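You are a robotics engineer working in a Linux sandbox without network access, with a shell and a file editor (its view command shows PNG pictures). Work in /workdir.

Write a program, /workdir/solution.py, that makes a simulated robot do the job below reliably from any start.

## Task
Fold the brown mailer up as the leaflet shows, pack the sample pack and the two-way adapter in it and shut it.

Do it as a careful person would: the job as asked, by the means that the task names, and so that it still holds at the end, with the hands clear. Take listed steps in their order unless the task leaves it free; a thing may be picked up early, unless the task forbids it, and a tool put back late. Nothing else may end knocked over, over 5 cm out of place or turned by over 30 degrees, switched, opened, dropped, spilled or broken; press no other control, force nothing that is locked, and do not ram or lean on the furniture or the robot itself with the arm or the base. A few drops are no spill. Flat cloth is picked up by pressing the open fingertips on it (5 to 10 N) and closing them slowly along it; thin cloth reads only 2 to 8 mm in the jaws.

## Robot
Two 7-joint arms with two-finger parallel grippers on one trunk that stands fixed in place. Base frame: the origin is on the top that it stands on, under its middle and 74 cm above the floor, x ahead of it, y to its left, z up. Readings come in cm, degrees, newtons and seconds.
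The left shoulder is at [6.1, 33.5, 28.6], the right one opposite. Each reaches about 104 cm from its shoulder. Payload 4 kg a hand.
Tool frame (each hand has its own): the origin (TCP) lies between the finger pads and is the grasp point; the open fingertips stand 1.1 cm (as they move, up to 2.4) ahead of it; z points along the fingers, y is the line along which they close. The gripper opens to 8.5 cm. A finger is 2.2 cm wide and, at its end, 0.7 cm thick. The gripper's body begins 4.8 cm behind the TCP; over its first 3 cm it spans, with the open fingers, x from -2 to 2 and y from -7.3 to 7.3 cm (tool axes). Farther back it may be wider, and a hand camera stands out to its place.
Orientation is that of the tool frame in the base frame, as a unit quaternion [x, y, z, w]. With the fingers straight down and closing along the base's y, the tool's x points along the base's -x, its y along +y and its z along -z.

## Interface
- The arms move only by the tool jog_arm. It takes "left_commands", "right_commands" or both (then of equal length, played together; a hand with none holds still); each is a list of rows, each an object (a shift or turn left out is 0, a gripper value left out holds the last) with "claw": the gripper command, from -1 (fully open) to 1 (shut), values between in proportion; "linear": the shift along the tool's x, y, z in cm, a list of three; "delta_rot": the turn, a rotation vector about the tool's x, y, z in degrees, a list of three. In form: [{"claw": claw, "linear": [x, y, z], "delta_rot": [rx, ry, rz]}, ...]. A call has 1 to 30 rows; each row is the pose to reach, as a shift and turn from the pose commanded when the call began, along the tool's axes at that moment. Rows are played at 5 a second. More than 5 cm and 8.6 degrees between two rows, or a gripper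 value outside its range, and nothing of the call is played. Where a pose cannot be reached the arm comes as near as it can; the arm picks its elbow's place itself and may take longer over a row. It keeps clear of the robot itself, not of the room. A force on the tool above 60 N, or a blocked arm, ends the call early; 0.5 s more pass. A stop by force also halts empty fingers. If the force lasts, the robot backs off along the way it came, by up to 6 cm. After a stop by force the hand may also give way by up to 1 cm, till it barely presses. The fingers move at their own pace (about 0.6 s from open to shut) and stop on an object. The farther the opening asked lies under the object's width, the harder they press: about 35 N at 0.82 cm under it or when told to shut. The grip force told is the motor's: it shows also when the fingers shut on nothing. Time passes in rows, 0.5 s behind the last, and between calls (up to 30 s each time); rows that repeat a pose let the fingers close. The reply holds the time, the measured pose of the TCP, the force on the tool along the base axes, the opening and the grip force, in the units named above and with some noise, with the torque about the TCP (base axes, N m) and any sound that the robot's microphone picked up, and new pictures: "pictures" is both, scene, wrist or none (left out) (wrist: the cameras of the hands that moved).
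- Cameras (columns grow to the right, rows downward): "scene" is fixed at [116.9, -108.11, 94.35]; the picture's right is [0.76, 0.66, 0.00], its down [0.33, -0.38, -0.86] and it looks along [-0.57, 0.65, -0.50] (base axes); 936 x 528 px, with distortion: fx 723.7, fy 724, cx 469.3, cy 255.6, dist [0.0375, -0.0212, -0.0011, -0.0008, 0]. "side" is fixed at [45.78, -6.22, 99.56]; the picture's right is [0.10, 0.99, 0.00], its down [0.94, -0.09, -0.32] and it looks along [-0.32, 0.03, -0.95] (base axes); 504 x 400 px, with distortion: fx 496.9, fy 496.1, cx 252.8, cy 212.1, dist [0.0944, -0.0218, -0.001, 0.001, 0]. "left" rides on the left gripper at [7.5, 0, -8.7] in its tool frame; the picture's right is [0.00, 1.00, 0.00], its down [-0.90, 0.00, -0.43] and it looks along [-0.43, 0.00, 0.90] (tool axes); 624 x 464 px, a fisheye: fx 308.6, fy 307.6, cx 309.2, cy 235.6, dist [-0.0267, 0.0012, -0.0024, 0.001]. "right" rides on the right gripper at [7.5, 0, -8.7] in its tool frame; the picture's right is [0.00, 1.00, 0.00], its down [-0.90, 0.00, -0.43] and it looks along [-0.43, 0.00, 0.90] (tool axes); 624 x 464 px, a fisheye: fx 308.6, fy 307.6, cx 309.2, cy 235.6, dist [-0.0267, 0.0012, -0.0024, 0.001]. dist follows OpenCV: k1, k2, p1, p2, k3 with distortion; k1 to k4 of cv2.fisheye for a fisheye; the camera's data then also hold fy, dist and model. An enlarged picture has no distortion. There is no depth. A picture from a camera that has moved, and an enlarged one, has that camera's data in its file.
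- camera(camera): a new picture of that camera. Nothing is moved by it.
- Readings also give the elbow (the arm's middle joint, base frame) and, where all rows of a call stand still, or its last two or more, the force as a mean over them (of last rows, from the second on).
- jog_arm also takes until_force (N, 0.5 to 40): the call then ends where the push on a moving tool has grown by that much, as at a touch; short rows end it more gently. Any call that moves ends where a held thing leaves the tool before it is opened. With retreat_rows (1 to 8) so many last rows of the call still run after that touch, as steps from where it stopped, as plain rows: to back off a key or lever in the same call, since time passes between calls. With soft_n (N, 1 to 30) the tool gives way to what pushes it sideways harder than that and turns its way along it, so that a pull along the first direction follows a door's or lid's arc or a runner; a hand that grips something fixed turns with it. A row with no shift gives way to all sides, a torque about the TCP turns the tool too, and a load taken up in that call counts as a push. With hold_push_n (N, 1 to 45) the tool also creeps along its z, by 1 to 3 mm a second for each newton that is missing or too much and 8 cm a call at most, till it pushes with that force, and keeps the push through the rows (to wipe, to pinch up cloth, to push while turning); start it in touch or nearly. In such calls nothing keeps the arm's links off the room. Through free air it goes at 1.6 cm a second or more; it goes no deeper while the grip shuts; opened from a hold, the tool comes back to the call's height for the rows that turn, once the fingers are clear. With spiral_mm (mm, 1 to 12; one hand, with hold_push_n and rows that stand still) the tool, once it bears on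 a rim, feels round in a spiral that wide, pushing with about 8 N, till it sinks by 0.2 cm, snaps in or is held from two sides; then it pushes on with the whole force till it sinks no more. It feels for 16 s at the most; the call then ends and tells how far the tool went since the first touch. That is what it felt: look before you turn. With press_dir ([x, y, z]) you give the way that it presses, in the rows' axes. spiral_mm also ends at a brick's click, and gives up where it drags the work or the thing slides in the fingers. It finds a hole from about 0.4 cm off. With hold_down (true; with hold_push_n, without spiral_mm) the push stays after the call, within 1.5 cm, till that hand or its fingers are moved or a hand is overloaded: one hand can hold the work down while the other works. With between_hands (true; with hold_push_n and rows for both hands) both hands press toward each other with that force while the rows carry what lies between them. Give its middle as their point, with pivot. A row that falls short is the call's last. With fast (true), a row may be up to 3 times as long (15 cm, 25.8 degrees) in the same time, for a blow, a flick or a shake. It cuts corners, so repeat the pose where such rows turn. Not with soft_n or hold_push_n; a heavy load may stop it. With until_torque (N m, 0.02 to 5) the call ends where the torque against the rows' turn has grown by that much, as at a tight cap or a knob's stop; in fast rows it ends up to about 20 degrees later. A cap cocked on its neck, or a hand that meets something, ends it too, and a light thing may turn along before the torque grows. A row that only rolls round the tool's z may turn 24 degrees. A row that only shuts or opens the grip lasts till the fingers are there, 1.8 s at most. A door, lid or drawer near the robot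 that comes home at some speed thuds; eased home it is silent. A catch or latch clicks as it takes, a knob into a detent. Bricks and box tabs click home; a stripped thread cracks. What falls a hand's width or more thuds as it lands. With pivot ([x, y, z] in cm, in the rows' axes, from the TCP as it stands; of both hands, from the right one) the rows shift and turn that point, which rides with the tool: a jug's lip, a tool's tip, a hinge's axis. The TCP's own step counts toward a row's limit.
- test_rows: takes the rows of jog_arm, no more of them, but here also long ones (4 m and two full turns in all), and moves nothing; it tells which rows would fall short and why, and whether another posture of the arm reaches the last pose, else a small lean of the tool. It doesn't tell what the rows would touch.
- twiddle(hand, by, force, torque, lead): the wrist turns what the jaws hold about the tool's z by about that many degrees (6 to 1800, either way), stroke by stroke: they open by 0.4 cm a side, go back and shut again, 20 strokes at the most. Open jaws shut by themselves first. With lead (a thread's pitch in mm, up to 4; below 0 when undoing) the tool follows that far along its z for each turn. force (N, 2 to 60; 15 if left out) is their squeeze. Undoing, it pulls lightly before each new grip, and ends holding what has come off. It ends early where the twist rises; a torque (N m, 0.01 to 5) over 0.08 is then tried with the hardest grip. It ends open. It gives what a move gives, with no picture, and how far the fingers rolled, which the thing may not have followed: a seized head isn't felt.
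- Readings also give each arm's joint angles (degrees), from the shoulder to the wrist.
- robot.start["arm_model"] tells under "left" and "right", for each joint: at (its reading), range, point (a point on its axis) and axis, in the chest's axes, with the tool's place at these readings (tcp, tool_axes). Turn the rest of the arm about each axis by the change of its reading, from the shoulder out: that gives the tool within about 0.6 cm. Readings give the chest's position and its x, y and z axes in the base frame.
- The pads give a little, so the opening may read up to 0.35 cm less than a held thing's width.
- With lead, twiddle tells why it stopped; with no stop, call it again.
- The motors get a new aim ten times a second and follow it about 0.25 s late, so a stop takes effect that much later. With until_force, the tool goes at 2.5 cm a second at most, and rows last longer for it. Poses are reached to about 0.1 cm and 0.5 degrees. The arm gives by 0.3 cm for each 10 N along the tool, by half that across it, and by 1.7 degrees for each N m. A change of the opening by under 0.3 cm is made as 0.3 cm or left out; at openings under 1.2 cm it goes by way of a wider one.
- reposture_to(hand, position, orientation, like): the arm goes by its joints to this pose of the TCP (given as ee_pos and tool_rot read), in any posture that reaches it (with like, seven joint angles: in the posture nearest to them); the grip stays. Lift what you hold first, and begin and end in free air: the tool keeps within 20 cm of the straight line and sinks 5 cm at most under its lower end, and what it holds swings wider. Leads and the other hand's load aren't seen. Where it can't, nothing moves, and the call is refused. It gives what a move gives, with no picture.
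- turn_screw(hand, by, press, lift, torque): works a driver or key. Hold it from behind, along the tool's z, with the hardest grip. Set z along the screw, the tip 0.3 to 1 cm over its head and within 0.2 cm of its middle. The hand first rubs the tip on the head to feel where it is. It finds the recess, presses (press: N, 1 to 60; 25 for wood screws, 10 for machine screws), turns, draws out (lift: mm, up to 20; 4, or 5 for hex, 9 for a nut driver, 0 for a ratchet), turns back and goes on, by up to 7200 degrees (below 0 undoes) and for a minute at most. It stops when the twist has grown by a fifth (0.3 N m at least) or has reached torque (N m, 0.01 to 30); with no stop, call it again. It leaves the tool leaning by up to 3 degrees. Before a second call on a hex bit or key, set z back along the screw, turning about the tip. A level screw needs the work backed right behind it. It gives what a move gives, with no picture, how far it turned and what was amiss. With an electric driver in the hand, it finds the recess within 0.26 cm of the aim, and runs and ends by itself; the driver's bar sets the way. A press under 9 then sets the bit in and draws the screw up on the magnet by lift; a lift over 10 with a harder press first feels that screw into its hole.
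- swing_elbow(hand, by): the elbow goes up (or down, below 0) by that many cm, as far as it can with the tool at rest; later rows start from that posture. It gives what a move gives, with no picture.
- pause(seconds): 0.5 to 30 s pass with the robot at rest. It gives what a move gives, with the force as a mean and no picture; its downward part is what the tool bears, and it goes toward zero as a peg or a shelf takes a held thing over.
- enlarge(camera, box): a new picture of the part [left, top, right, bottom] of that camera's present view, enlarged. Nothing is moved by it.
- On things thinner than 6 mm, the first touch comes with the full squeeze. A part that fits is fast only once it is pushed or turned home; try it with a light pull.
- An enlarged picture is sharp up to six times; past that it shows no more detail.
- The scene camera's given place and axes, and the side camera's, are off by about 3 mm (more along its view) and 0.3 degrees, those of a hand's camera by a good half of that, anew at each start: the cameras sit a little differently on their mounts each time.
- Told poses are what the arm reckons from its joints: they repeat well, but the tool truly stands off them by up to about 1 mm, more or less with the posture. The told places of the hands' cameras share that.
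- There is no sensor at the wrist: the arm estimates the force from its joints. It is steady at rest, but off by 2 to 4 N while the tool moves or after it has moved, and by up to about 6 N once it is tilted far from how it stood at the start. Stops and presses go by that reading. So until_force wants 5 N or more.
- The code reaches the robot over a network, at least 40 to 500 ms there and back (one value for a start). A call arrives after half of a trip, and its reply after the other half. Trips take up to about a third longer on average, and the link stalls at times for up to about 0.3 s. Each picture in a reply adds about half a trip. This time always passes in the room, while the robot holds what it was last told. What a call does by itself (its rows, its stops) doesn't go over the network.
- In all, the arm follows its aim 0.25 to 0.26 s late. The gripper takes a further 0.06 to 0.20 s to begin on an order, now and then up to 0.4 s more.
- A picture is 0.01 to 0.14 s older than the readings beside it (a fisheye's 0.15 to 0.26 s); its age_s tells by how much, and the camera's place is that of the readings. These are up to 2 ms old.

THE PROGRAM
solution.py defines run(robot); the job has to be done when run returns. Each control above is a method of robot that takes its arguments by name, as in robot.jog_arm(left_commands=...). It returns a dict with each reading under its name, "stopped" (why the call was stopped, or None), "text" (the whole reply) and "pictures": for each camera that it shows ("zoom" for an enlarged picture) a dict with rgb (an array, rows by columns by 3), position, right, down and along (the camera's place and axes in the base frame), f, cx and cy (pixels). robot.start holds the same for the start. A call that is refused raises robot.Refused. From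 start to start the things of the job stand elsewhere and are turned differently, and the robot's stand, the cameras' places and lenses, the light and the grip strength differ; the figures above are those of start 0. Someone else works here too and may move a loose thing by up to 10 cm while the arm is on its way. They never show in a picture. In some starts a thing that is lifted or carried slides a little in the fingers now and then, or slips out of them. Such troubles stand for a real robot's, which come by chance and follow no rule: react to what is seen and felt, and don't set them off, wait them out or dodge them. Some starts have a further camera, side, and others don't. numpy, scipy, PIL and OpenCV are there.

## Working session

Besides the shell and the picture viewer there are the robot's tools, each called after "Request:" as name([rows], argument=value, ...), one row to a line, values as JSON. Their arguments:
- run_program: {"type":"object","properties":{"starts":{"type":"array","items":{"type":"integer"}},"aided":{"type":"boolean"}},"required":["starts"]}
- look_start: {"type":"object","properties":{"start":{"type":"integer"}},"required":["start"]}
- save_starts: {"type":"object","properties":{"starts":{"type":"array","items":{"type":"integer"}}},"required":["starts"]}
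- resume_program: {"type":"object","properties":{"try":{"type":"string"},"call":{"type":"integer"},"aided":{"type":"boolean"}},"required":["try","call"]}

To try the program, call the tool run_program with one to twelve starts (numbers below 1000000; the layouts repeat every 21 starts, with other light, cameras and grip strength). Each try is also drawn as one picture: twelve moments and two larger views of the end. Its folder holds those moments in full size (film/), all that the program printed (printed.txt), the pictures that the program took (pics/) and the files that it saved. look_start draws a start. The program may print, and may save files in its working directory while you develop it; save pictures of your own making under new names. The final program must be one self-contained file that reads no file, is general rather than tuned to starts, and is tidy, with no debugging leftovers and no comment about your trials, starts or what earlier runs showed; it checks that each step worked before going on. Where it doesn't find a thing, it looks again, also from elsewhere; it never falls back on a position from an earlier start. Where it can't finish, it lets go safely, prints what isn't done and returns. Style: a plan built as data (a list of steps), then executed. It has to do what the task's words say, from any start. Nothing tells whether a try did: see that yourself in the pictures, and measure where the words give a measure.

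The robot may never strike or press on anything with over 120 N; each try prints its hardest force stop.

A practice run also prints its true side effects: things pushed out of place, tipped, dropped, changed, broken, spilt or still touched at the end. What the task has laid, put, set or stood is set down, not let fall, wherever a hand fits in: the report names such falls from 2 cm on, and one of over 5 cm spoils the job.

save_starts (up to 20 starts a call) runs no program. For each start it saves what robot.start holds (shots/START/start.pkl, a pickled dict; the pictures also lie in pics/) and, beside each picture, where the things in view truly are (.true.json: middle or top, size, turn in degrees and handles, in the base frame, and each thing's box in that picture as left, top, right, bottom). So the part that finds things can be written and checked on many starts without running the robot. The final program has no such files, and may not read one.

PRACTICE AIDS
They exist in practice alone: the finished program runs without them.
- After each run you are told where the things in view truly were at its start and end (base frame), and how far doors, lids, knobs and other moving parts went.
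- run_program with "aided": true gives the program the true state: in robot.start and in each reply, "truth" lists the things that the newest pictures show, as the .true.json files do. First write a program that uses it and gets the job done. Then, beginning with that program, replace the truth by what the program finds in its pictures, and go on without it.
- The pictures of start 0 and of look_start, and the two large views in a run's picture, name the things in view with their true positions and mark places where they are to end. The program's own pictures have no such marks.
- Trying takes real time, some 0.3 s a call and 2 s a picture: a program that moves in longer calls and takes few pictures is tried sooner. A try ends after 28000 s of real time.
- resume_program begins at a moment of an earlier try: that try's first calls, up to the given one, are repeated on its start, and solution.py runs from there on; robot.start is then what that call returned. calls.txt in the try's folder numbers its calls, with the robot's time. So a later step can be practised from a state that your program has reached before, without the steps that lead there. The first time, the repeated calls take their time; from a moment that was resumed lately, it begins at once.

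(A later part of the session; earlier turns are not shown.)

Request:
run_program(starts=[228,227,333,327,330,321,323,325], aided=true)

```text
start 228: the program ran to its end; ended at 936 s after 572 calls; force stops 0; side effects: none; picture: runs/058_start228/film.png
truly, at the start (base frame, cm): brown mailer middle [13.9, 12.7, 0.2], turned 106.0 degrees; sample pack middle [9.3, -15.4, 1.0], turned 31.0 degrees; brown mailer inside top [13.6, 12.6, 0.3], turned 106.0 degrees; two-way adapter middle [-0.8, 46.9, 1.0], turned -67.0 degrees; brown mailer left front ear middle [25.7, 3.9, 0.2], turned to -0.0 degrees (shut 90.0, open 0.0); brown mailer front wall middle [22.6, 15.1, 0.2], turned to 0.0 degrees (shut 90.0, open 0.0); brown mailer left outer wall middle [17.3, 0.6, 0.2], turned to -0.0 degrees (shut 90.0, open 0.0); brown mailer left wall top middle [18.2, -2.7, 0.2], turned to 0.0 degrees (shut 90.0, open 0.0); brown mailer left inner wall middle [19.2, -6.0, 0.2], turned to 0.0 degrees (shut 90.0, open 0.0); brown mailer right front ear middle [19.4, 26.3, 0.2], turned to -0.0 degrees (shut 90.0, open 0.0); brown mailer left back ear middle [8.5, -0.9, 0.2], turned to 0.0 degrees (shut 90.0, open 0.0); brown mailer back wall middle [5.2, 10.2, 0.2], turned to -0.0 degrees (shut 90.0, open 0.0); brown mailer right outer wall middle [10.6, 24.7, 0.2], turned to -0.0 degrees (shut 90.0, open 0.0); brown mailer right wall top middle [9.6, 28.1, 0.2], turned to 0.0 degrees (shut 90.0, open 0.0)
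truly, at the end (base frame, cm): brown mailer middle [20.3, -0.1, 0.2], turned 90.0 degrees; sample pack middle [20.5, -3.1, 1.3], turned 1.0 degrees; brown mailer inside top [19.9, -0.1, 0.3], turned 90.0 degrees; brown mailer right wall top middle [20.3, 9.0, 6.4], turned to 93.1 degrees (shut 90.0, open 0.0); brown mailer left wall top middle [20.2, -9.1, 6.4], turned to 93.7 degrees (shut 90.0, open 0.0); brown mailer right front ear middle [23.6, 8.9, 3.2], turned to 89.5 degrees (shut 90.0, open 0.0); brown mailer left front ear middle [23.5, -9.1, 3.2], turned to 89.5 degrees (shut 90.0, open 0.0); brown mailer right outer wall middle [20.3, 9.3, 3.3], turned to 89.6 degrees (shut 90.0, open 0.0); brown mailer right lid wing middle [20.2, 8.2, 4.1], turned to 89.0 degrees (shut 90.0, open 0.0); brown mailer left outer wall middle [20.2, -9.4, 3.3], turned to 89.6 degrees (shut 90.0, open 0.0); brown mailer left lid wing middle [20.1, -8.4, 4.1], turned to 87.9 degrees (shut 90.0, open 0.0); brown mailer right inner wall middle [20.3, 8.6, 3.3], turned to 86.2 degrees (shut 90.0, open 0.0); brown mailer left inner wall middle [20.2, -8.8, 3.3], turned to 86.7 degrees (shut 90.0, open 0.0); brown mailer right back ear middle [17.0, 9.0, 3.2], turned to 89.5 degrees (shut 90.0, open 0.0); brown mailer left back ear middle [16.9, -9.1, 3.2], turned to 89.5 degrees (shut 90.0, open 0.0); brown mailer tuck flap middle [25.8, -0.1, 3.6], turned to 88.9 degrees (shut 90.0, open 0.0)
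truly, parts that move: brown mailer left front ear turns from 90 (shut) to 0 (open) degrees: -0 at the start, -30.2 to 150.5 on the way, 89.5 at the end; brown mailer front wall turns from 90 (shut) to 0 (open) degrees: 0 at the start, 0 to 147.6 on the way, 89.9 at the end; brown mailer left outer wall turns from 90 (shut) to 0 (open) degrees: -0 at the start, -0 to 90.4 on the way, 89.6 at the end; brown mailer left wall top turns from 90 (shut) to 0 (open) degrees: 0 at the start, 0 to 96.6 on the way, 93.7 at the end; brown mailer left inner wall turns from 90 (shut) to 0 (open) degrees: 0 at the start, 0 to 109.9 on the way, 86.7 at the end; brown mailer right front ear turns from 90 (shut) to 0 (open) degrees: -0 at the start, -30.2 to 148.4 on the way, 89.5 at the end; brown mailer left back ear turns from 90 (shut) to 0 (open) degrees: 0 at the start, 0 to 145.4 on the way, 89.5 at the end; brown mailer back wall turns from 90 (shut) to 0 (open) degrees: -0 at the start, -0 to 91.3 on the way, 89.5 at the end
Trouble with 'pack the sample pack': the sample pack has moved.

start 227: the program ran to its end; ended at 640 s after 532 calls; force stops 0; side effects: none; picture: runs/058_start227/film.png
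truly, at the start (base frame, cm): brown mailer middle [18.4, -5.1, 0.2], turned 123.0 degrees; sample pack middle [26.8, -31.6, 1.0], turned -20.0 degrees; brown mailer inside top [18.0, -5.4, 0.3], turned 123.0 degrees; two-way adapter middle [26.2, 23.5, 1.0], turned -91.0 degrees; brown mailer left front ear middle [32.1, -10.1, 0.2], turned to -0.0 degrees (shut 90.0, open 0.0); brown mailer front wall middle [26.0, -0.3, 0.2], turned to 0.0 degrees (shut 90.0, open 0.0); brown mailer left inner wall middle [28.8, -21.5, 0.2], turned to 0.0 degrees (shut 90.0, open 0.0); brown mailer left wall top middle [27.0, -18.6, 0.2], turned to 0.0 degrees (shut 90.0, open 0.0); brown mailer right front ear middle [19.6, 9.4, 0.2], turned to -0.0 degrees (shut 90.0, open 0.0); brown mailer left outer wall middle [25.1, -15.7, 0.2], turned to -0.0 degrees (shut 90.0, open 0.0); brown mailer left back ear middle [17.1, -19.7, 0.2], turned to 0.0 degrees (shut 90.0, open 0.0); brown mailer right outer wall middle [11.6, 5.4, 0.2], turned to -0.0 degrees (shut 90.0, open 0.0)
truly, at the end (base frame, cm): brown mailer middle [29.3, 0.1, 0.2], turned 90.0 degrees; sample pack middle [29.3, -3.0, 1.3], turned 2.0 degrees; brown mailer inside top [28.9, 0.1, 0.3], turned 90.0 degrees; two-way adapter middle [30.4, 3.7, 1.3], turned 0.0 degrees; brown mailer left wall top middle [29.3, -8.9, 6.4], turned to 93.3 degrees (shut 90.0, open 0.0); brown mailer right wall top middle [29.3, 9.1, 6.4], turned to 93.1 degrees (shut 90.0, open 0.0); brown mailer left outer wall middle [29.3, -9.3, 3.3], turned to 89.6 degrees (shut 90.0, open 0.0); brown mailer left lid wing middle [29.1, -8.2, 4.0], turned to 87.9 degrees (shut 90.0, open 0.0); brown mailer right outer wall middle [29.3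, 9.4, 3.3], turned to 89.6 degrees (shut 90.0, open 0.0); brown mailer right lid wing middle [29.1, 8.3, 4.0], turned to 89.0 degrees (shut 90.0, open 0.0); brown mailer left front ear middle [32.6, -8.9, 3.2], turned to 89.5 degrees (shut 90.0, open 0.0); brown mailer right front ear middle [32.6, 9.1, 3.2], turned to 89.5 degrees (shut 90.0, open 0.0); brown mailer left inner wall middle [29.3, -8.6, 3.3], turned to 87.1 degrees (shut 90.0, open 0.0); brown mailer right inner wall middle [29.3, 8.7, 3.3], turned to 86.3 degrees (shut 90.0, open 0.0); brown mailer left back ear middle [26.0, -8.9, 3.2], turned to 89.5 degrees (shut 90.0, open 0.0); brown mailer right back ear middle [26.0, 9.1, 3.2], turned to 89.5 degrees (shut 90.0, open 0.0)
truly, parts that move: brown mailer left front ear turns from 90 (shut) to 0 (open) degrees: -0 at the start, -50.1 to 147.1 on the way, 89.5 at the end; brown mailer front wall turns from 90 (shut) to 0 (open) degrees: 0 at the start, 0 to 152.7 on the way, 89.2 at the end; brown mailer left inner wall turns from 90 (shut) to 0 (open) degrees: 0 at the start, 0 to 112.6 on the way, 87.1 at the end; brown mailer left wall top turns from 90 (shut) to 0 (open) degrees: 0 at the start, 0 to 98.3 on the way, 93.3 at the end; brown mailer right front ear turns from 90 (shut) to 0 (open) degrees: -0 at the start, -50.1 to 148.2 on the way, 89.5 at the end; brown mailer left outer wall turns from 90 (shut) to 0 (open) degrees: -0 at the start, -0 to 90.5 on the way, 89.6 at the end; brown mailer left back ear turns from 90 (shut) to 0 (open) degrees: 0 at the start, 0 to 147.3 on the way, 89.5 at the end; brown mailer right outer wall turns from 90 (shut) to 0 (open) degrees: -0 at the start, -0 to 90.4 on the way, 89.6 at the end

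start 333: the program ran to its end; ended at 854 s after 587 calls; force stops 0; side effects: none; picture: runs/058_start333/film.png
truly, at the start (base frame, cm): brown mailer middle [13.9, 12.7, 0.2], turned 106.0 degrees; sample pack middle [9.3, -15.4, 1.0], turned 31.0 degrees; brown mailer inside top [13.6, 12.6, 0.3], turned 106.0 degrees; two-way adapter middle [-0.8, 46.9, 1.0], turned -67.0 degrees; brown mailer left front ear middle [25.7, 3.9, 0.2], turned to -0.0 degrees (shut 90.0, open 0.0); brown mailer left inner wall middle [19.2, -6.0, 0.2], turned to 0.0 degrees (shut 90.0, open 0.0); brown mailer left wall top middle [18.2, -2.7, 0.2], turned to 0.0 degrees (shut 90.0, open 0.0); brown mailer left outer wall middle [17.3, 0.6, 0.2], turned to -0.0 degrees (shut 90.0, open 0.0); brown mailer front wall middle [22.6, 15.1, 0.2], turned to 0.0 degrees (shut 90.0, open 0.0); brown mailer left back ear middle [8.5, -0.9, 0.2], turned to 0.0 degrees (shut 90.0, open 0.0); brown mailer right front ear middle [19.4, 26.3, 0.2], turned to -0.0 degrees (shut 90.0, open 0.0); brown mailer back wall middle [5.2, 10.2, 0.2], turned to -0.0 degrees (shut 90.0, open 0.0); brown mailer right outer wall middle [10.6, 24.7, 0.2], turned to -0.0 degrees (shut 90.0, open 0.0)
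truly, at the end (base frame, cm): brown mailer middle [21.4, -0.1, 0.2], turned 90.0 degrees; sample pack middle [21.3, -3.1, 1.3], turned 3.0 degrees; brown mailer inside top [21.0, -0.1, 0.3], turned 90.0 degrees; two-way adapter middle [20.5, 3.5, 1.3], turned 179.0 degrees; brown mailer right wall top middle [21.3, 9.0, 6.4], turned to 93.8 degrees (shut 90.0, open 0.0); brown mailer left wall top middle [21.4, -9.1, 6.4], turned to 93.3 degrees (shut 90.0, open 0.0); brown mailer right front ear middle [24.6, 9.0, 3.2], turned to 89.5 degrees (shut 90.0, open 0.0); brown mailer left front ear middle [24.7, -9.0, 3.2], turned to 89.5 degrees (shut 90.0, open 0.0); brown mailer right outer wall middle [21.3, 9.3, 3.3], turned to 89.6 degrees (shut 90.0, open 0.0); brown mailer left outer wall middle [21.4, -9.4, 3.3], turned to 89.6 degrees (shut 90.0, open 0.0); brown mailer right lid wing middle [21.2, 8.2, 4.1], turned to 87.9 degrees (shut 90.0, open 0.0); brown mailer left lid wing middle [21.3, -8.3, 4.1], turned to 89.0 degrees (shut 90.0, open 0.0); brown mailer right inner wall middle [21.3, 8.6, 3.3], turned to 86.6 degrees (shut 90.0, open 0.0); brown mailer left inner wall middle [21.4, -8.7, 3.3], turned to 86.0 degrees (shut 90.0, open 0.0); brown mailer left back ear middle [18.1, -9.1, 3.2], turned to 89.5 degrees (shut 90.0, open 0.0); brown mailer lid middle [21.2, -0.1, 6.4], turned to 91.1 degrees (shut 90.0, open 0.0)
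truly, parts that move: brown mailer left front ear turns from 90 (shut) to 0 (open) degrees: -0 at the start, -45.8 to 148 on the way, 89.5 at the end; brown mailer left inner wall turns from 90 (shut) to 0 (open) degrees: 0 at the start, 0 to 109.8 on the way, 86 at the end; brown mailer left wall top turns from 90 (shut) to 0 (open) degrees: 0 at the start, 0 to 98.6 on the way, 93.3 at the end; brown mailer left outer wall turns from 90 (shut) to 0 (open) degrees: -0 at the start, -0 to 90.4 on the way, 89.6 at the end; brown mailer front wall turns from 90 (shut) to 0 (open) degrees: 0 at the start, 0 to 151.4 on the way, 89.9 at the end; brown mailer left back ear turns from 90 (shut) to 0 (open) degrees: 0 at the start, 0 to 145.5 on the way, 89.5 at the end; brown mailer right front ear turns from 90 (shut) to 0 (open) degrees: -0 at the start, -45.8 to 148.8 on the way, 89.5 at the end; brown mailer back wall turns from 90 (shut) to 0 (open) degrees: -0 at the start, -0 to 91.3 on the way, 89.5 at the end

start 327: the program ran to its end; ended at 795 s after 554 calls; force stops 0; side effects: none; picture: runs/058_start327/film.png
truly, at the start (base frame, cm): brown mailer middle [9.7, 15.8, 0.2], turned -98.0 degrees; sample pack middle [23.1, 41.3, 1.0], turned 149.0 degrees; brown mailer inside top [10.1, 15.7, 0.3], turned -98.0 degrees; two-way adapter middle [19.3, -28.5, 1.0], turned 157.0 degrees; leaflet middle [51.9, 10.2, 13.3], turned -92.0 degrees; brown mailer tuck flap middle [35.9, 12.1, 0.2], turned to -0.0 degrees (shut 90.0, open 0.0); brown mailer right lid wing middle [26.1, 2.8, 0.2], turned to 0.0 degrees (shut 90.0, open 0.0); brown mailer lid middle [27.5, 13.3, 0.2], turned to -0.0 degrees (shut 90.0, open 0.0); brown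 mailer right back ear middle [16.9, 3.0, 0.2], turned to 0.0 degrees (shut 90.0, open 0.0); fuse carton middle [58.0, 56.0, 4.5], turned -87.0 degrees; marker pen middle [47.0, 50.0, 0.9], turned -78.0 degrees; brown mailer back wall middle [18.7, 14.5, 0.2], turned to -0.0 degrees (shut 90.0, open 0.0); brown mailer left lid wing middle [29.0, 23.7, 0.2], turned to 0.0 degrees (shut 90.0, open 0.0); grip carton middle [58.5, -20.0, 4.5], turned -94.0 degrees; fuse carton middle [58.5, 48.5, 4.5], turned -92.0 degrees; brown mailer right outer wall middle [8.0, 3.4, 0.2], turned to -0.0 degrees (shut 90.0, open 0.0)
truly, at the end (base frame, cm): brown mailer middle [21.1, -0.1, 0.2], turned 90.0 degrees; sample pack middle [21.0, 2.9, 1.3], turned 179.0 degrees; brown mailer inside top [20.7, -0.1, 0.3], turned 90.0 degrees; two-way adapter middle [20.3, -3.9, 1.3], turned -177.0 degrees; brown mailer left wall top middle [21.1, -9.2, 6.4], turned to 93.9 degrees (shut 90.0, open 0.0); brown mailer right wall top middle [21.1, 8.9, 6.4], turned to 93.2 degrees (shut 90.0, open 0.0); brown mailer left front ear middle [24.4, -9.2, 3.2], turned to 89.5 degrees (shut 90.0, open 0.0); brown mailer right front ear middle [24.4, 8.9, 3.2], turned to 89.5 degrees (shut 90.0, open 0.0); brown mailer left outer wall middle [21.1, -9.5, 3.3], turned to 89.6 degrees (shut 90.0, open 0.0); brown mailer left lid wing middle [21.0, -8.4, 4.1], turned to 88.0 degrees (shut 90.0, open 0.0); brown mailer right outer wall middle [21.1, 9.2, 3.3], turned to 89.6 degrees (shut 90.0, open 0.0); brown mailer right lid wing middle [20.9, 8.1, 4.0], turned to 89.0 degrees (shut 90.0, open 0.0); brown mailer left inner wall middle [21.1, -8.8, 3.3], turned to 86.4 degrees (shut 90.0, open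 0.0); brown mailer right inner wall middle [21.1, 8.5, 3.3], turned to 86.2 degrees (shut 90.0, open 0.0); brown mailer left back ear middle [17.8, -9.2, 3.2], turned to 89.5 degrees (shut 90.0, open 0.0); brown mailer right back ear middle [17.8, 8.9, 3.2], turned to 89.5 degrees (shut 90.0, open 0.0)
truly, parts that move: brown mailer tuck flap turns from 90 (shut) to 0 (open) degrees: -0 at the start, -0 to 115.4 on the way, 88.3 at the end; brown mailer right lid wing turns from 90 (shut) to 0 (open) degrees: 0 at the start, -0.2 to 97.2 on the way, 89 at the end; brown mailer lid turns from 90 (shut) to 0 (open) degrees: -0 at the start, -2.8 to 91.2 on the way, 91.2 at the end; brown mailer right back ear turns from 90 (shut) to 0 (open) degrees: 0 at the start, -0.1 to 145.3 on the way, 89.5 at the end; brown mailer back wall turns from 90 (shut) to 0 (open) degrees: -0 at the start, -0.2 to 91.3 on the way, 89.5 at the end; brown mailer left lid wing turns from 90 (shut) to 0 (open) degrees: 0 at the start, -0.5 to 98 on the way, 88 at the end; brown mailer right outer wall turns from 90 (shut) to 0 (open) degrees: -0 at the start, -0 to 90.4 on the way, 89.6 at the end; brown mailer left back ear turns from 90 (shut) to 0 (open) degrees: 0 at the start, 0 to 144.8 on the way, 89.5 at the end
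Trouble with 'pack the adapter': the adapter has moved.

start 330: the program ran to its end; ended at 673 s after 524 calls; force stops 0; side effects: none; picture: runs/058_start330/film.png
truly, at the start (base frame, cm): brown mailer middle [16.7, -12.4, 0.2], turned 65.0 degrees; sample pack middle [21.0, -39.9, 1.0], turned 133.0 degrees; brown mailer inside top [16.4, -12.3, 0.3], turned 65.0 degrees; two-way adapter middle [0.3, 23.7, 1.0], turned 88.0 degrees; brown mailer right front ear middle [29.7, -5.6, 0.2], turned to -0.0 degrees (shut 90.0, open 0.0); brown mailer front wall middle [24.9, -16.2, 0.2], turned to 0.0 degrees (shut 90.0, open 0.0); brown mailer right inner wall middle [24.9, 5.2, 0.2], turned to 0.0 degrees (shut 90.0, open 0.0); brown mailer right wall top middle [23.4, 2.1, 0.2], turned to 0.0 degrees (shut 90.0, open 0.0); brown mailer right outer wall middle [22.0, -1.1, 0.2], turned to -0.0 degrees (shut 90.0, open 0.0); brown mailer left front ear middle [20.0, -26.7, 0.2], turned to -0.0 degrees (shut 90.0, open 0.0)
truly, at the end (base frame, cm): brown mailer middle [25.4, 0.1, 0.2], turned 90.0 degrees; sample pack middle [25.7, -2.8, 1.3], turned -178.0 degrees; brown mailer inside top [25.0, 0.1, 0.3], turned 90.0 degrees; two-way adapter middle [24.9, 3.6, 1.3], turned 179.0 degrees; brown mailer right wall top middle [25.3, 9.1, 6.4], turned to 93.8 degrees (shut 90.0, open 0.0); brown mailer left wall top middle [25.5, -8.9, 6.4], turned to 93.1 degrees (shut 90.0, open 0.0); brown mailer right front ear middle [28.6, 9.2, 3.2], turned to 89.5 degrees (shut 90.0, open 0.0); brown mailer left front ear middle [28.8, -8.9, 3.2], turned to 89.5 degrees (shut 90.0, open 0.0); brown mailer right lid wing middle [25.2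, 8.4, 4.1], turned to 88.0 degrees (shut 90.0, open 0.0); brown mailer right outer wall middle [25.3, 9.5, 3.3], turned to 89.6 degrees (shut 90.0, open 0.0); brown mailer left lid wing middle [25.3, -8.1, 4.1], turned to 89.0 degrees (shut 90.0, open 0.0); brown mailer left outer wall middle [25.5, -9.2, 3.3], turned to 89.6 degrees (shut 90.0, open 0.0); brown mailer right inner wall middle [25.3, 8.8, 3.3], turned to 86.4 degrees (shut 90.0, open 0.0); brown mailer left inner wall middle [25.5, -8.5, 3.3], turned to 86.3 degrees (shut 90.0, open 0.0); brown mailer right back ear middle [22.0, 9.1, 3.2], turned to 89.5 degrees (shut 90.0, open 0.0); brown mailer left back ear middle [22.2, -8.9, 3.2], turned to 89.5 degrees (shut 90.0, open 0.0)
truly, parts that move: brown mailer right front ear turns from 90 (shut) to 0 (open) degrees: -0 at the start, -42.4 to 145.6 on the way, 89.5 at the end; brown mailer front wall turns from 90 (shut) to 0 (open) degrees: 0 at the start, 0 to 150.5 on the way, 89.6 at the end; brown mailer right inner wall turns from 90 (shut) to 0 (open) degrees: 0 at the start, 0 to 110.8 on the way, 86.4 at the end; brown mailer right wall top turns from 90 (shut) to 0 (open) degrees: 0 at the start, 0 to 98.3 on the way, 93.8 at the end; brown mailer right outer wall turns from 90 (shut) to 0 (open) degrees: -0 at the start, -0 to 90.4 on the way, 89.6 at the end; brown mailer left front ear turns from 90 (shut) to 0 (open) degrees: -0 at the start, -42.4 to 148.2 on the way, 89.5 at the end; brown mailer right back ear turns from 90 (shut) to 0 (open) degrees: 0 at the start, 0 to 145.8 on the way, 89.5 at the end; brown mailer left outer wall turns from 90 (shut) to 0 (open) degrees: -0 at the start, -0 to 90.4 on the way, 89.6 at the end

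start 321: the program ran to its end; ended at 638 s after 514 calls; force stops 0; side effects: none; picture: runs/058_start321/film.png
truly, at the start (base frame, cm): brown mailer middle [15.5, 6.4, 0.2], turned 88.0 degrees; sample pack middle [1.1, -20.9, 1.0], turned -21.0 degrees; brown mailer inside top [15.1, 6.4, 0.3], turned 88.0 degrees; two-way adapter middle [22.2, 32.4, 1.0], turned -163.0 degrees; brown mailer left front ear middle [23.9, -5.6, 0.2], turned to -0.0 degrees (shut 90.0, open 0.0); brown mailer front wall middle [24.5, 6.0, 0.2], turned to 0.0 degrees (shut 90.0, open 0.0); brown mailer right front ear middle [24.8, 17.6, 0.2], turned to -0.0 degrees (shut 90.0, open 0.0); brown mailer left outer wall middle [15.0, -6.1, 0.2], turned to -0.0 degrees (shut 90.0, open 0.0); brown mailer left wall top middle [14.8, -9.6, 0.2], turned to 0.0 degrees (shut 90.0, open 0.0); brown mailer left inner wall middle [14.7, -13.0, 0.2], turned to 0.0 degrees (shut 90.0, open 0.0); brown mailer right inner wall middle [16.2, 25.8, 0.2], turned to 0.0 degrees (shut 90.0, open 0.0); brown mailer right wall top middle [16.1, 22.3, 0.2], turned to 0.0 degrees (shut 90.0, open 0.0); brown mailer right outer wall middle [16.0, 18.8, 0.2], turned to -0.0 degrees (shut 90.0, open 0.0)
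truly, at the end (base frame, cm): brown mailer middle [25.6, -0.1, 0.2], turned 91.0 degrees; sample pack middle [25.7, -3.3, 1.3], turned -178.0 degrees; brown mailer inside top [25.2, -0.1, 0.3], turned 91.0 degrees; two-way adapter middle [24.8, 3.7, 1.3], turned 179.0 degrees; brown mailer right wall top middle [25.6, 8.9, 6.4], turned to 92.9 degrees (shut 90.0, open 0.0); brown mailer left wall top middle [25.7, -9.2, 6.4], turned to 93.8 degrees (shut 90.0, open 0.0); brown mailer right front ear middle [28.9, 8.9, 3.2], turned to 89.5 degrees (shut 90.0, open 0.0); brown mailer left front ear middle [29.1, -9.1, 3.2], turned to 89.5 degrees (shut 90.0, open 0.0); brown mailer right outer wall middle [25.5, 9.2, 3.3], turned to 89.6 degrees (shut 90.0, open 0.0); brown mailer left outer wall middle [25.7, -9.5, 3.3], turned to 89.6 degrees (shut 90.0, open 0.0); brown mailer right lid wing middle [25.4, 8.1, 4.0], turned to 89.0 degrees (shut 90.0, open 0.0); brown mailer left lid wing middle [25.6, -8.4, 4.0], turned to 87.9 degrees (shut 90.0, open 0.0); brown mailer right inner wall middle [25.6, 8.5, 3.3], turned to 86.5 degrees (shut 90.0, open 0.0); brown mailer left inner wall middle [25.7, -8.8, 3.3], turned to 86.6 degrees (shut 90.0, open 0.0); brown mailer right back ear middle [22.3, 8.8, 3.2], turned to 89.5 degrees (shut 90.0, open 0.0); brown mailer left back ear middle [22.5, -9.2, 3.2], turned to 89.5 degrees (shut 90.0, open 0.0)
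truly, parts that move: brown mailer left front ear turns from 90 (shut) to 0 (open) degrees: -0 at the start, -57.4 to 148.6 on the way, 89.5 at the end; brown mailer front wall turns from 90 (shut) to 0 (open) degrees: 0 at the start, 0 to 154.7 on the way, 89.1 at the end; brown mailer right front ear turns from 90 (shut) to 0 (open) degrees: -0 at the start, -57.4 to 152.4 on the way, 89.5 at the end; brown mailer left outer wall turns from 90 (shut) to 0 (open) degrees: -0 at the start, -0 to 90.4 on the way, 89.6 at the end; brown mailer left wall top turns from 90 (shut) to 0 (open) degrees: 0 at the start, 0 to 98.3 on the way, 93.8 at the end; brown mailer left inner wall turns from 90 (shut) to 0 (open) degrees: 0 at the start, 0 to 111.3 on the way, 86.6 at the end; brown mailer right inner wall turns from 90 (shut) to 0 (open) degrees: 0 at the start, 0 to 111.8 on the way, 86.5 at the end; brown mailer right wall top turns from 90 (shut) to 0 (open) degrees: 0 at the start, 0 to 98.5 on the way, 92.9 at the end

start 323: the program ran to its end; ended at 540 s after 469 calls; force stops 0; side effects: none; picture: runs/058_start323/film.png
truly, at the start (base frame, cm): brown mailer middle [23.0, -5.2, 0.2], turned 66.0 degrees; sample pack middle [26.2, -29.9, 1.0], turned 112.0 degrees; brown mailer inside top [22.6, -5.0, 0.3], turned 66.0 degrees; two-way adapter middle [16.3, 23.8, 1.0], turned -3.0 degrees; brown mailer right inner wall middle [31.0, 12.5, 0.2], turned to 0.0 degrees (shut 90.0, open 0.0); brown mailer right front ear middle [35.9, 1.7, 0.2], turned to -0.0 degrees (shut 90.0, open 0.0); brown mailer right wall top middle [29.6, 9.4, 0.2], turned to 0.0 degrees (shut 90.0, open 0.0); brown mailer left front ear middle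 [26.4, -19.5, 0.2], turned to -0.0 degrees (shut 90.0, open 0.0); brown mailer right outer wall middle [28.1, 6.2, 0.2], turned to -0.0 degrees (shut 90.0, open 0.0); brown mailer front wall middle [31.2, -8.9, 0.2], turned to 0.0 degrees (shut 90.0, open 0.0); brown mailer right back ear middle [19.6, 9.1, 0.2], turned to 0.0 degrees (shut 90.0, open 0.0); brown mailer left outer wall middle [17.9, -16.6, 0.2], turned to -0.0 degrees (shut 90.0, open 0.0); brown mailer left wall top middle [16.4, -19.8, 0.2], turned to 0.0 degrees (shut 90.0, open 0.0); brown mailer left inner wall middle [15.0, -22.9, 0.2], turned to 0.0 degrees (shut 90.0, open 0.0)
truly, at the end (base frame, cm): brown mailer middle [29.1, -0.4, 0.2], turned 90.0 degrees; sample pack middle [29.3, -3.5, 1.3], turned -178.0 degrees; brown mailer inside top [28.7, -0.4, 0.3], turned 90.0 degrees; two-way adapter middle [30.0, 3.1, 1.3], turned -1.0 degrees; brown mailer right wall top middle [29.1, 8.6, 6.4], turned to 93.2 degrees (shut 90.0, open 0.0); brown mailer left wall top middle [29.2, -9.4, 6.4], turned to 93.8 degrees (shut 90.0, open 0.0); brown mailer right outer wall middle [29.1, 9.0, 3.3], turned to 89.6 degrees (shut 90.0, open 0.0); brown mailer right lid wing middle [28.9, 7.8, 4.1], turned to 89.0 degrees (shut 90.0, open 0.0); brown mailer left lid wing middle [29.0, -8.7, 4.1], turned to 88.0 degrees (shut 90.0, open 0.0); brown mailer left outer wall middle [29.2, -9.7, 3.3], turned to 89.6 degrees (shut 90.0, open 0.0); brown mailer right front ear middle [32.4, 8.6, 3.2], turned to 89.5 degrees (shut 90.0, open 0.0); brown mailer left front ear middle [32.5, -9.4, 3.2], turned to 89.5 degrees (shut 90.0, open 0.0); brown mailer right inner wall middle [29.1, 8.2, 3.3], turned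 to 86.1 degrees (shut 90.0, open 0.0); brown mailer left inner wall middle [29.2, -9.1, 3.3], turned to 86.5 degrees (shut 90.0, open 0.0); brown mailer right back ear middle [25.8, 8.6, 3.2], turned to 89.5 degrees (shut 90.0, open 0.0); brown mailer left back ear middle [25.9, -9.4, 3.2], turned to 89.5 degrees (shut 90.0, open 0.0)
truly, parts that move: brown mailer right inner wall turns from 90 (shut) to 0 (open) degrees: 0 at the start, 0 to 104.4 on the way, 86.1 at the end; brown mailer right front ear turns from 90 (shut) to 0 (open) degrees: -0 at the start, -59.8 to 149.5 on the way, 89.5 at the end; brown mailer right wall top turns from 90 (shut) to 0 (open) degrees: 0 at the start, 0 to 98.3 on the way, 93.2 at the end; brown mailer left front ear turns from 90 (shut) to 0 (open) degrees: -0 at the start, -59.8 to 151.7 on the way, 89.5 at the end; brown mailer right outer wall turns from 90 (shut) to 0 (open) degrees: -0 at the start, -0 to 90.4 on the way, 89.6 at the end; brown mailer front wall turns from 90 (shut) to 0 (open) degrees: 0 at the start, 0 to 155.5 on the way, 89.9 at the end; brown mailer right back ear turns from 90 (shut) to 0 (open) degrees: 0 at the start, 0 to 146 on the way, 89.5 at the end; brown mailer left outer wall turns from 90 (shut) to 0 (open) degrees: -0 at the start, -0 to 90.4 on the way, 89.6 at the end

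start 325: the program ran to its end; ended at 627 s after 469 calls; force stops 0; side effects: none; picture: runs/058_start325/film.png
truly, at the start (base frame, cm): brown mailer middle [20.3, 2.2, 0.2], turned 79.0 degrees; sample pack middle [23.6, -37.1, 1.0], turned -173.0 degrees; brown mailer inside top [19.9, 2.2, 0.3], turned 79.0 degrees; two-way adapter middle [21.4, 38.8, 1.0], turned -174.0 degrees; brown mailer right front ear middle [31.2, 11.9, 0.2], turned to -0.0 degrees (shut 90.0, open 0.0); brown mailer left front ear middle [26.9, -10.9, 0.2], turned to -0.0 degrees (shut 90.0, open 0.0); brown mailer right inner wall middle [23.8, 21.2, 0.2], turned to 0.0 degrees (shut 90.0, open 0.0); brown mailer right wall top middle [23.2, 17.9, 0.2], turned to 0.0 degrees (shut 90.0, open 0.0); brown mailer front wall middle [29.1, 0.5, 0.2], turned to 0.0 degrees (shut 90.0, open 0.0); brown mailer right outer wall middle [22.6, 14.4, 0.2], turned to -0.0 degrees (shut 90.0, open 0.0); brown mailer left outer wall middle [18.0, -10.1, 0.2], turned to -0.0 degrees (shut 90.0, open 0.0); brown mailer left wall top middle [17.3, -13.6, 0.2], turned to 0.0 degrees (shut 90.0, open 0.0); brown mailer left inner wall middle [16.7, -16.9, 0.2], turned to 0.0 degrees (shut 90.0, open 0.0); brown mailer right back ear middle [13.6, 15.2, 0.2], turned to 0.0 degrees (shut 90.0, open 0.0)
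truly, at the end (base frame, cm): brown mailer middle [29.1, -0.1, 0.2], turned 90.0 degrees; sample pack middle [29.3, -3.1, 1.3], turned -179.0 degrees; brown mailer inside top [28.7, -0.1, 0.3], turned 90.0 degrees; two-way adapter middle [28.7, 3.4, 1.3], turned 179.0 degrees; brown mailer left wall top middle [29.1, -9.1, 6.4], turned to 93.7 degrees (shut 90.0, open 0.0); brown mailer right wall top middle [29.1, 9.0, 6.4], turned to 93.1 degrees (shut 90.0, open 0.0); brown mailer left lid wing middle [28.9, -8.3, 4.1], turned to 87.9 degrees (shut 90.0, open 0.0); brown mailer left outer wall middle [29.1, -9.4, 3.3], turned to 89.6 degrees (shut 90.0, open 0.0); brown mailer right lid wing middle [28.9, 8.2, 4.1], turned to 89.0 degrees (shut 90.0, open 0.0); brown mailer right outer wall middle [29.1, 9.3, 3.3], turned to 89.6 degrees (shut 90.0, open 0.0); brown mailer left front ear middle [32.4, -9.1, 3.2], turned to 89.5 degrees (shut 90.0, open 0.0); brown mailer right front ear middle [32.3, 9.0, 3.2], turned to 89.5 degrees (shut 90.0, open 0.0); brown mailer left inner wall middle [29.1, -8.7, 3.3], turned to 86.7 degrees (shut 90.0, open 0.0); brown mailer right inner wall middle [29.1, 8.6, 3.3], turned to 86.3 degrees (shut 90.0, open 0.0); brown mailer left back ear middle [25.8, -9.1, 3.2], turned to 89.5 degrees (shut 90.0, open 0.0); brown mailer right back ear middle [25.8, 9.0, 3.2], turned to 89.5 degrees (shut 90.0, open 0.0)
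truly, parts that move: brown mailer right front ear turns from 90 (shut) to 0 (open) degrees: -0 at the start, -54.1 to 146.5 on the way, 89.5 at the end; brown mailer left front ear turns from 90 (shut) to 0 (open) degrees: -0 at the start, -54.1 to 150.5 on the way, 89.5 at the end; brown mailer right inner wall turns from 90 (shut) to 0 (open) degrees: 0 at the start, 0 to 111.2 on the way, 86.3 at the end; brown mailer right wall top turns from 90 (shut) to 0 (open) degrees: 0 at the start, 0 to 98.6 on the way, 93.1 at the end; brown mailer front wall turns from 90 (shut) to 0 (open) degrees: 0 at the start, 0 to 153.8 on the way, 89.7 at the end; brown mailer right outer wall turns from 90 (shut) to 0 (open) degrees: -0 at the start, -0 to 90.4 on the way, 89.6 at the end; brown mailer left outer wall turns from 90 (shut) to 0 (open) degrees: -0 at the start, -0 to 90.4 on the way, 89.6 at the end; brown mailer left wall top turns from 90 (shut) to 0 (open) degrees: 0 at the start, 0 to 98.3 on the way, 93.7 at the end
```

```bash
cd /workdir && python3 sm.py 58 | cut -c1-220; for s in 228; do grep -E "t@" runs/058_start$s/log.txt | tail -1 | cut -c1-200; done
```

```text
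058_start227 worst err (0.2, '69') min support (0.78, '17')
  E37.8 fw88 feL86 beL87(84.1) feR87 beR84 fw80 fw88 bw0 bw51 bw51 bw89 feR86 !! feL86 !! lid-1 lost:sample58 lost:sample59 lid-0 lid-0 lid62 lid49 tk47(62.3) lid90 tk90
  [24] DONE t640
058_start228 worst err (0.21, '19') min support (0.78, '64')
  E27.8 lost:sample9 lost:sample10 fw86 lost:sample22 lost:sample23 feL86 beL87 feR86 beR86 fw79 fw86 bw-0 bw48 bw52 bw52 bw85 bw88 feR86 !! feL86 !! lid-1 lid-2 lid-1 lid-1 lid64 lid50 tk49(58.7) lid90 tk90
  [20] !! Trouble with 'pack the sample pack': the sample pack has moved.
  [24] DONE t934
058_start321 worst err (0.25, '40') min support (0.86, '13')
  E33.0 fw88 feL86(88.4) beL85 feR85 beR85 fw81 fw88 bw-0 bw51 bw50 bw86 bw88 feR86 !! feL86 !! lid0 lid0 lid0 lid65 lid49 tk61 lid90 tk90
  [24] DONE t638
058_start323 worst err (0.17, '26') min support (0.8, '25')
  E37.8 fw90 feL86 beL87(83.8) feR87 beR87(83.5) fw83 fw88 bw-0 bw52 bw52 bw87 bw89 feR86 !! feL86 !! lid1 lid1 lid1 lid63 lid50 tk60 lid90 tk90
  [24] DONE t540
058_start325 worst err (0.17, '9') min support (0.77, '25')
  E37.8 fw88 feL86 beL87(84.6) feR87 beR84 fw82 fw87 bw0 bw52 bw51 bw88 feR86 !! feL86 !! lid0 lid0 lid0 lid63 lid49 tk61 lid90 tk90
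  [24] DONE t626
058_start327 worst err (0.19, '57') min support (0.74, '80')
  lost:sample1 E28.4 beL84 fw89 feL85 feR86 beR86(83.7) fw81 fw88 bw-0 bw49 bw52 bw52 bw86 bw88 feR86 !! feL86 !! lid-1 lost:sample61 lost:sample62 lid-1 lid-1 lid-1 lid64 lid48 tk62 lid90 tk90
  [21] !! Trouble with 'pack the adapter': the adapter has moved.
  [24] DONE t793
058_start330 worst err (0.23, '44') min support (0.75, '14')
  E32.6 fw85 fw89 feR85 beR87 feL86 beL88(83.8) fw80 fw89 bw-0 bw49 bw52 bw52 bw88(85.0) bw88 feL86 !! feR86 !! lid-0 lost:sample58 lost:sample59 lid-0 lid-0 lid62 lid50 tk60 lid90 tk90
  [24] DONE t672
058_start333 worst err (0.38, '85') min support (0.71, '83')
  lost:adapter2 E28.0 lost:adapter11 lost:adapter12 lost:adapter13 fw71(84.1) fw90 lost:adapter26 lost:adapter27 lost:adapter28 lost:adapter29 lost:adapter30 lost:adapter31 lost:adapter36 lost:adapter37 feR87 beR82 feL86
  [24] DONE t853
. #531 t865 hold_box<crease_tuck t@[19.8,3.4,1.3] 178/0
```

```bash
cd /workdir && python3 sm.py 58.333 s 0 8 | cut -c1-130 | grep -v catch_edge; python3 sm.py 58.333 s 20 24 | cut -c1-130 | grep -E "^(I|G|A|==|!!|\*)"
```

```text
== 0 find the mailer [[0, 6, 25], [46, 24, -1]] #0 t0
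. #4 t6 survey b@[13.9,12.7,0.2] 106/0 s@[9.3,-15.4,1.0] 31/0 t@[-0.8,46.9,1.0] -67/0
I 1 sample pack 9.3,-15.6,31 s0.97 true ([9.3, -15.4, 1.0], 31.0)
I 2 adapter None true ([-0.8, 46.9, 1.0], -67.0)
E 28.0 err 0.02,-0.16,-0.3 
== 1 stand a back ear up as a handle [[8, 2, 2], [70, 18, 26]] #16 t25
== 2 turn the mailer round [[8, 2, 2], [70, 18, 26]] #16 t25
== 3 lay the sample pack out of the way [[8, 2, 2], [70, 18, 26]] #16 t25
L 4 #19 is_amiss<make_room s0.86 err 0.02,-0.11,-0.3 
I 5 sample pack 9.3,-15.6,31 s0.91 true ([9.3, -15.4, 1.0], 31.0)
G sample pack (-1, 31, 28, [20.0, -36.0, 9.0, 0.0]) 2s
I 6 sample pack 9.2,-15.6,31 s0.91 true ([9.3, -15.4, 1.0], 31.0)
I 7 sample pack 9.3,-15.6,31 s0.91 true ([9.3, -15.4, 1.0], 31.0)
. #34 t44 pick<carry_aside s@[9.4,-15.4,3.1] 31/0
. #35 t47 follow<carry_aside s@[20.1,-35.9,9.2] 0/0
. #39 t49 set_down<carry_aside s@[20.3,-35.8,9.1] 0/0
. #40 t52 set_down<carry_aside s@[20.3,-35.8,3.7] 0/0
. #41 t54 set_down<carry_aside s@[20.3,-35.9,1.2] 0/0
. #42 t56 set_down<carry_aside s@[20.3,-35.8,1.0] 0/0
L 8 #48 is_amiss<make_room s0.86 err 0.01,-0.11,-0.3 
I 9 sample pack 20.5,-36.0,-0 s0.79 true ([20.3, -35.8, 1.0], 0.0)
== 4 lay the adapter out of the way [[8, 2, 2], [67, 18, 24]] #51 t63
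L 10 #54 is_amiss<make_room s0.86 err 0.02,-0.11,-0.3 
I 11 adapter None true ([-0.8, 46.9, 1.0], -67.0)
I 12 adapter None true ([-0.8, 46.9, 1.0], -67.0)
I 13 adapter None true ([-0.8, 46.9, 1.0], -67.0)
I 14 adapter -1.3,47.6,113 s0.76 true ([-0.8, 46.9, 1.0], -67.0)
== 5 fold the front wall up [[12, 2, 7], [68, 18, 24]] #71 t90
L 15 #74 raise_front s0.86 err 0.01,-0.13,-0.3 
L 16 #78 press_floor<hold_floor s0.94 err 0.01,-0.13,-0.3 
L 17 #83 press_floor<hold_floor s0.92 err -0.00,-0.07,-0.2 
. #89 t114 lift_flap<raise_front LF(11,6,4)w0.0 fw=48
. #90 t115 lift_flap<raise_front fw=21
. #91 t119 crease_flap<raise_front LF(5,2,18)w0.0 fw=144 feL=-16 feR=-16
. #93 t127 crease_flap<raise_front fw=84 feL=-11 feR=-11
L 18 #97 s0.88 err -0.02,-0.07,-0.1 
A fw 71.3 true 84.1
. #99 t138 crease_flap<raise_front LF(5,4,19)w0.0 fw=147 feL=-28 feR=-28
. #101 t145 crease_flap<raise_front fw=89 feL=-21 feR=-21
L 19 #105 s0.87 err 0.02,-0.10,-0.1 
A fw 89.9 true 89.3
== 6 slide the mailer out to the work place [[0, 2, -5], [67, 17, 23]] #107 t154
L 20 #110 carry_blank s0.90 err -0.01,-0.15,-0.1 
L 21 #115 carry_blank s0.79 err 0.06,-0.25,-0.3 
. #118 t168 carry_blank b@[25.9,-8.9,0.2] 114/0
L 22 #124 carry_blank s0.85 err -0.01,-0.06,-0.0 
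== 7 lay the sample pack within reach [[25, 16, -24], [37, 2, 24]] #124 t175
L 23 #127 is_amiss<make_room s0.86 err -0.01,-0.06,0.0 
I 24 sample pack 20.3,-36.0,0 s0.90 true ([20.3, -35.8, 1.0], 0.0)
== 8 lay the adapter within reach [[25, 16, -24], [37, 2, 24]] #130 t175
L 25 #133 is_amiss<make_room s0.85 err -0.02,-0.06,-0.0 
I 26 adapter None true ([-0.8, 46.9, 1.0], -67.0)
I 27 adapter None true ([-0.8, 46.9, 1.0], -67.0)
I 28 adapter None true ([-0.8, 46.9, 1.0], -67.0)
I 29 adapter None true ([-0.8, 46.9, 1.0], -67.0)
I 30 adapter None true ([-0.8, 46.9, 1.0], -67.0)
I 31 adapter None true ([-0.8, 46.9, 1.0], -67.0)
I 32 adapter -1.2,47.5,112 s0.76 true ([-0.8, 46.9, 1.0], -67.0)
G adapter (1, 112, 20, [20.0, 42.0, 9.0, 0.0]) 2s
I 33 adapter -1.2,47.7,113 s0.56 true ([-0.8, 46.9, 1.0], -67.0)
I 34 adapter -1.1,47.8,114 s0.53 true ([-0.8, 46.9, 1.0], -67.0)
. #161 t222 pick<carry_aside t@[-0.8,47.0,3.1] -67/0
. #162 t229 follow<carry_aside t@[17.9,42.3,9.3] -175/1
. #163 t230 follow<carry_aside t@[19.1,42.1,9.3] 178/0
. #167 t232 set_down<carry_aside t@[19.5,42.1,9.3] 178/0
. #168 t236 set_down<carry_aside t@[19.4,42.1,3.8] 179/0
. #169 t238 set_down<carry_aside t@[19.4,42.1,1.2] 179/0
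. #170 t239 set_down<carry_aside t@[19.5,42.1,1.0] -179/0
L 35 #176 is_amiss<make_room s0.85 err -0.01,-0.05,-0.0 
I 36 adapter None true ([19.5, 42.1, 1.0], -179.0)
I 37 adapter None true ([19.5, 42.1, 1.0], -179.0)
I 38 adapter 20.3,41.9,1 s0.70 true ([19.5, 42.1, 1.0], -179.0)
== 20 pack the sample pack [[37, 7, 6], [37, 7, 6]] #443 t644
A lid 0.9 true -0.0
I 72 sample pack 20.3,-36.0,0 s0.90 true ([20.3, -35.8, 1.0], 0.0)
G sample pack (-1, 0, 20, [22.0, -3.0, 10.0, 1.0]) 1s
I 73 sample pack 20.3,-36.0,0 s0.87 true ([20.3, -35.8, 1.0], 0.0)
I 74 sample pack 20.3,-36.0,0 s0.84 true ([20.3, -35.8, 1.0], 0.0)
I 76 sample pack 21.1,-2.9,2 s0.70 true ([21.3, -2.8, 1.3], 2.0)
== 21 pack the adapter [[37, 7, 6], [47, 7, 16]] #476 t684
A lid 0.9 true -0.0
I 78 adapter None true ([19.5, 42.1, 1.0], -179.0)
I 79 adapter None true ([19.5, 42.1, 1.0], -179.0)
I 80 adapter 20.3,41.9,0 s0.69 true ([19.5, 42.1, 1.0], -179.0)
G adapter (1, 0, 20, [21.0, 4.0, 10.0, 1.0]) 1s
I 81 adapter 20.2,42.1,1 s0.62 true ([19.5, 42.1, 1.0], -179.0)
I 82 adapter 20.2,42.1,1 s0.63 true ([19.5, 42.1, 1.0], -179.0)
I 84 adapter 21.3,3.8,-1 s0.58 true ([20.6, 3.8, 1.3], 178.0)
== 22 fold the lid's wings in [[43, 6, 13], [64, 7, 36]] #515 t738
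A lid 1.4 true -0.0
A lid 65.4 true 63.5
== 23 crease the tuck flap [[29, 7, -3], [42, 7, 12]] #542 t787
A lid 48.9 true 49.1
A tk 61.9 true 61.7
== 24 shut the lid [[44, 17, -12], [42, 30, -1]] #566 t822
A lid 90.0 true 91.1
A tk 90.0 true 88.4
```

```bash
cd /workdir && cat t8.py; python3 t8.py 58.333:2 58.333:26 58.333:27 58.333:28 58.333:29 58.333:30 58.333:31 58.333:32 58.333:36 58.333:78 58.333:80; python3 lv.py 58.333:26:t 58.333:27:t 58.333:29:t 58.333:31:t 58.333:32:t 58.333:78:t
```

```text
from t3 import *
def comps(item,views):
    rim=item.points("rim");around=rim+1.6*lifted(unit(rim[:,:2]-item.centre),0);around[:,2]=item['z']
    has,lacks=evidence(views,item.colour,item.points("face"))
    stray,bare=evidence([v.past(item) for v in views],item.colour,around)
    v=views[0]
    return 'sup%.2f own%.2f seen%.2f stray%.2f ring%.2f credit%.2f'%(support(item,views),has.sum()/(has+lacks+.05).sum(),(has>.5).mean(),stray.sum()/(stray+bare+.02).sum(),(bare>.5).mean(),credit(item,views)),np.percentile(v.colours(around).mean(1),[10,50,90]).round(),np.median(v.colours(item.points('face')).mean(1)).round()
if __name__=='__main__':
  for k in sys.argv[1:]:
    L=load(k);name=L['tag'][6:];T=L['truth'][{'adapter':'two-way adapter'}.get(name,name)];j=job_of(L);vs=[v.past(j.box) for v in L['views']]
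    for s in looks_of(j.items[name].at(*(T['centre'][:2]-.9*(name=='adapter')*heading(T['yaw'])),T['yaw']).varied({'z':0})):
        it=fit(s,vs,{"x":2,"y":2,"yaw":20},reaches=(1.2,.8,.5,.4,.3))
        print(k,name[0],it.centre.round(1),T['centre'],*comps(it,vs))
58.333:2 a [-1.4 47.2] [-0.8, 46.9, 1.0] sup0.47 own0.91 seen0.53 stray0.00 ring0.14 credit0.00 [ 61. 104. 207.] 221.0
58.333:2 a [-0.6 47.5] [-0.8, 46.9, 1.0] sup0.47 own0.95 seen0.87 stray0.00 ring0.12 credit0.00 [ 63. 115. 225.] 226.0
58.333:26 a [-1.2 47.7] [-0.8, 46.9, 1.0] sup0.00 own0.00 seen0.00 stray0.00 ring0.00 credit0.00 [0. 0. 1.] 0.0
58.333:26 a [-1.2 47.7] [-0.8, 46.9, 1.0] sup0.00 own0.00 seen0.00 stray0.00 ring0.00 credit0.00 [0. 0. 1.] 0.0
58.333:27 a [-1.2 47.7] [-0.8, 46.9, 1.0] sup0.00 own0.00 seen0.00 stray0.00 ring0.00 credit0.00 [0. 0. 1.] 0.0
58.333:27 a [-1.2 47.7] [-0.8, 46.9, 1.0] sup0.00 own0.00 seen0.00 stray0.00 ring0.00 credit0.00 [0. 0. 1.] 0.0
58.333:28 a [-1.4 47.5] [-0.8, 46.9, 1.0] sup0.47 own0.00 seen0.00 stray0.00 ring0.32 credit0.00 [ 48.  67. 197.] 236.0
58.333:28 a [-0.1 47.8] [-0.8, 46.9, 1.0] sup0.33 own0.84 seen0.27 stray0.00 ring0.58 credit0.48 [ 46.  72. 253.] 250.0
58.333:29 a [-1.4 47.5] [-0.8, 46.9, 1.0] sup0.47 own0.00 seen0.00 stray0.00 ring0.32 credit0.00 [ 48.  67. 197.] 236.0
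58.333:29 a [-0.1 47.8] [-0.8, 46.9, 1.0] sup0.33 own0.84 seen0.27 stray0.00 ring0.58 credit0.48 [ 46.  72. 253.] 250.0
58.333:30 a [-1.3 47.2] [-0.8, 46.9, 1.0] sup0.67 own0.93 seen0.67 stray0.00 ring0.39 credit0.29 [ 74. 107. 236.] 255.0
58.333:30 a [-0.7 47.5] [-0.8, 46.9, 1.0] sup0.58 own0.95 seen0.87 stray0.00 ring0.42 credit0.32 [ 76. 121. 254.] 255.0
58.333:31 a [-1.3 47.2] [-0.8, 46.9, 1.0] sup0.67 own0.93 seen0.67 stray0.00 ring0.39 credit0.29 [ 74. 107. 236.] 255.0
58.333:31 a [-0.7 47.5] [-0.8, 46.9, 1.0] sup0.58 own0.95 seen0.87 stray0.00 ring0.42 credit0.32 [ 76. 121. 254.] 255.0
58.333:32 a [-1.2 47.5] [-0.8, 46.9, 1.0] sup0.75 own0.95 seen1.00 stray0.06 ring0.86 credit0.87 [60. 68. 76.] 252.0
58.333:32 a [-0.3 47.9] [-0.8, 46.9, 1.0] sup0.64 own0.95 seen1.00 stray0.13 ring0.79 credit0.68 [ 62.  74. 254.] 253.0
58.333:36 a [20.3 41.5] [19.5, 42.1, 1.0] sup0.50 own0.91 seen0.53 stray0.00 ring0.39 credit0.25 [0. 0. 0.] 0.0
58.333:36 a [21.2 41.5] [19.5, 42.1, 1.0] sup0.39 own0.86 seen0.67 stray0.00 ring0.42 credit0.26 [0. 0. 0.] 0.0
58.333:78 a [20.3 42.2] [19.5, 42.1, 1.0] sup0.48 own0.81 seen0.40 stray0.04 ring0.43 credit0.31 [ 0. 72. 97.] 0.0
58.333:78 a [20.3 41.2] [19.5, 42.1, 1.0] sup0.44 own0.94 seen0.60 stray0.00 ring0.50 credit0.42 [ 0. 73. 83.] 216.0
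58.333:80 a [20.3 41.9] [19.5, 42.1, 1.0] sup0.66 own0.98 seen1.00 stray0.00 ring0.96 credit0.81 [69. 74. 80.] 252.0
58.333:80 a [20.3 41.9] [19.5, 42.1, 1.0] sup0.68 own0.97 seen1.00 stray0.00 ring1.00 credit0.82 [67. 74. 79.] 253.0
```

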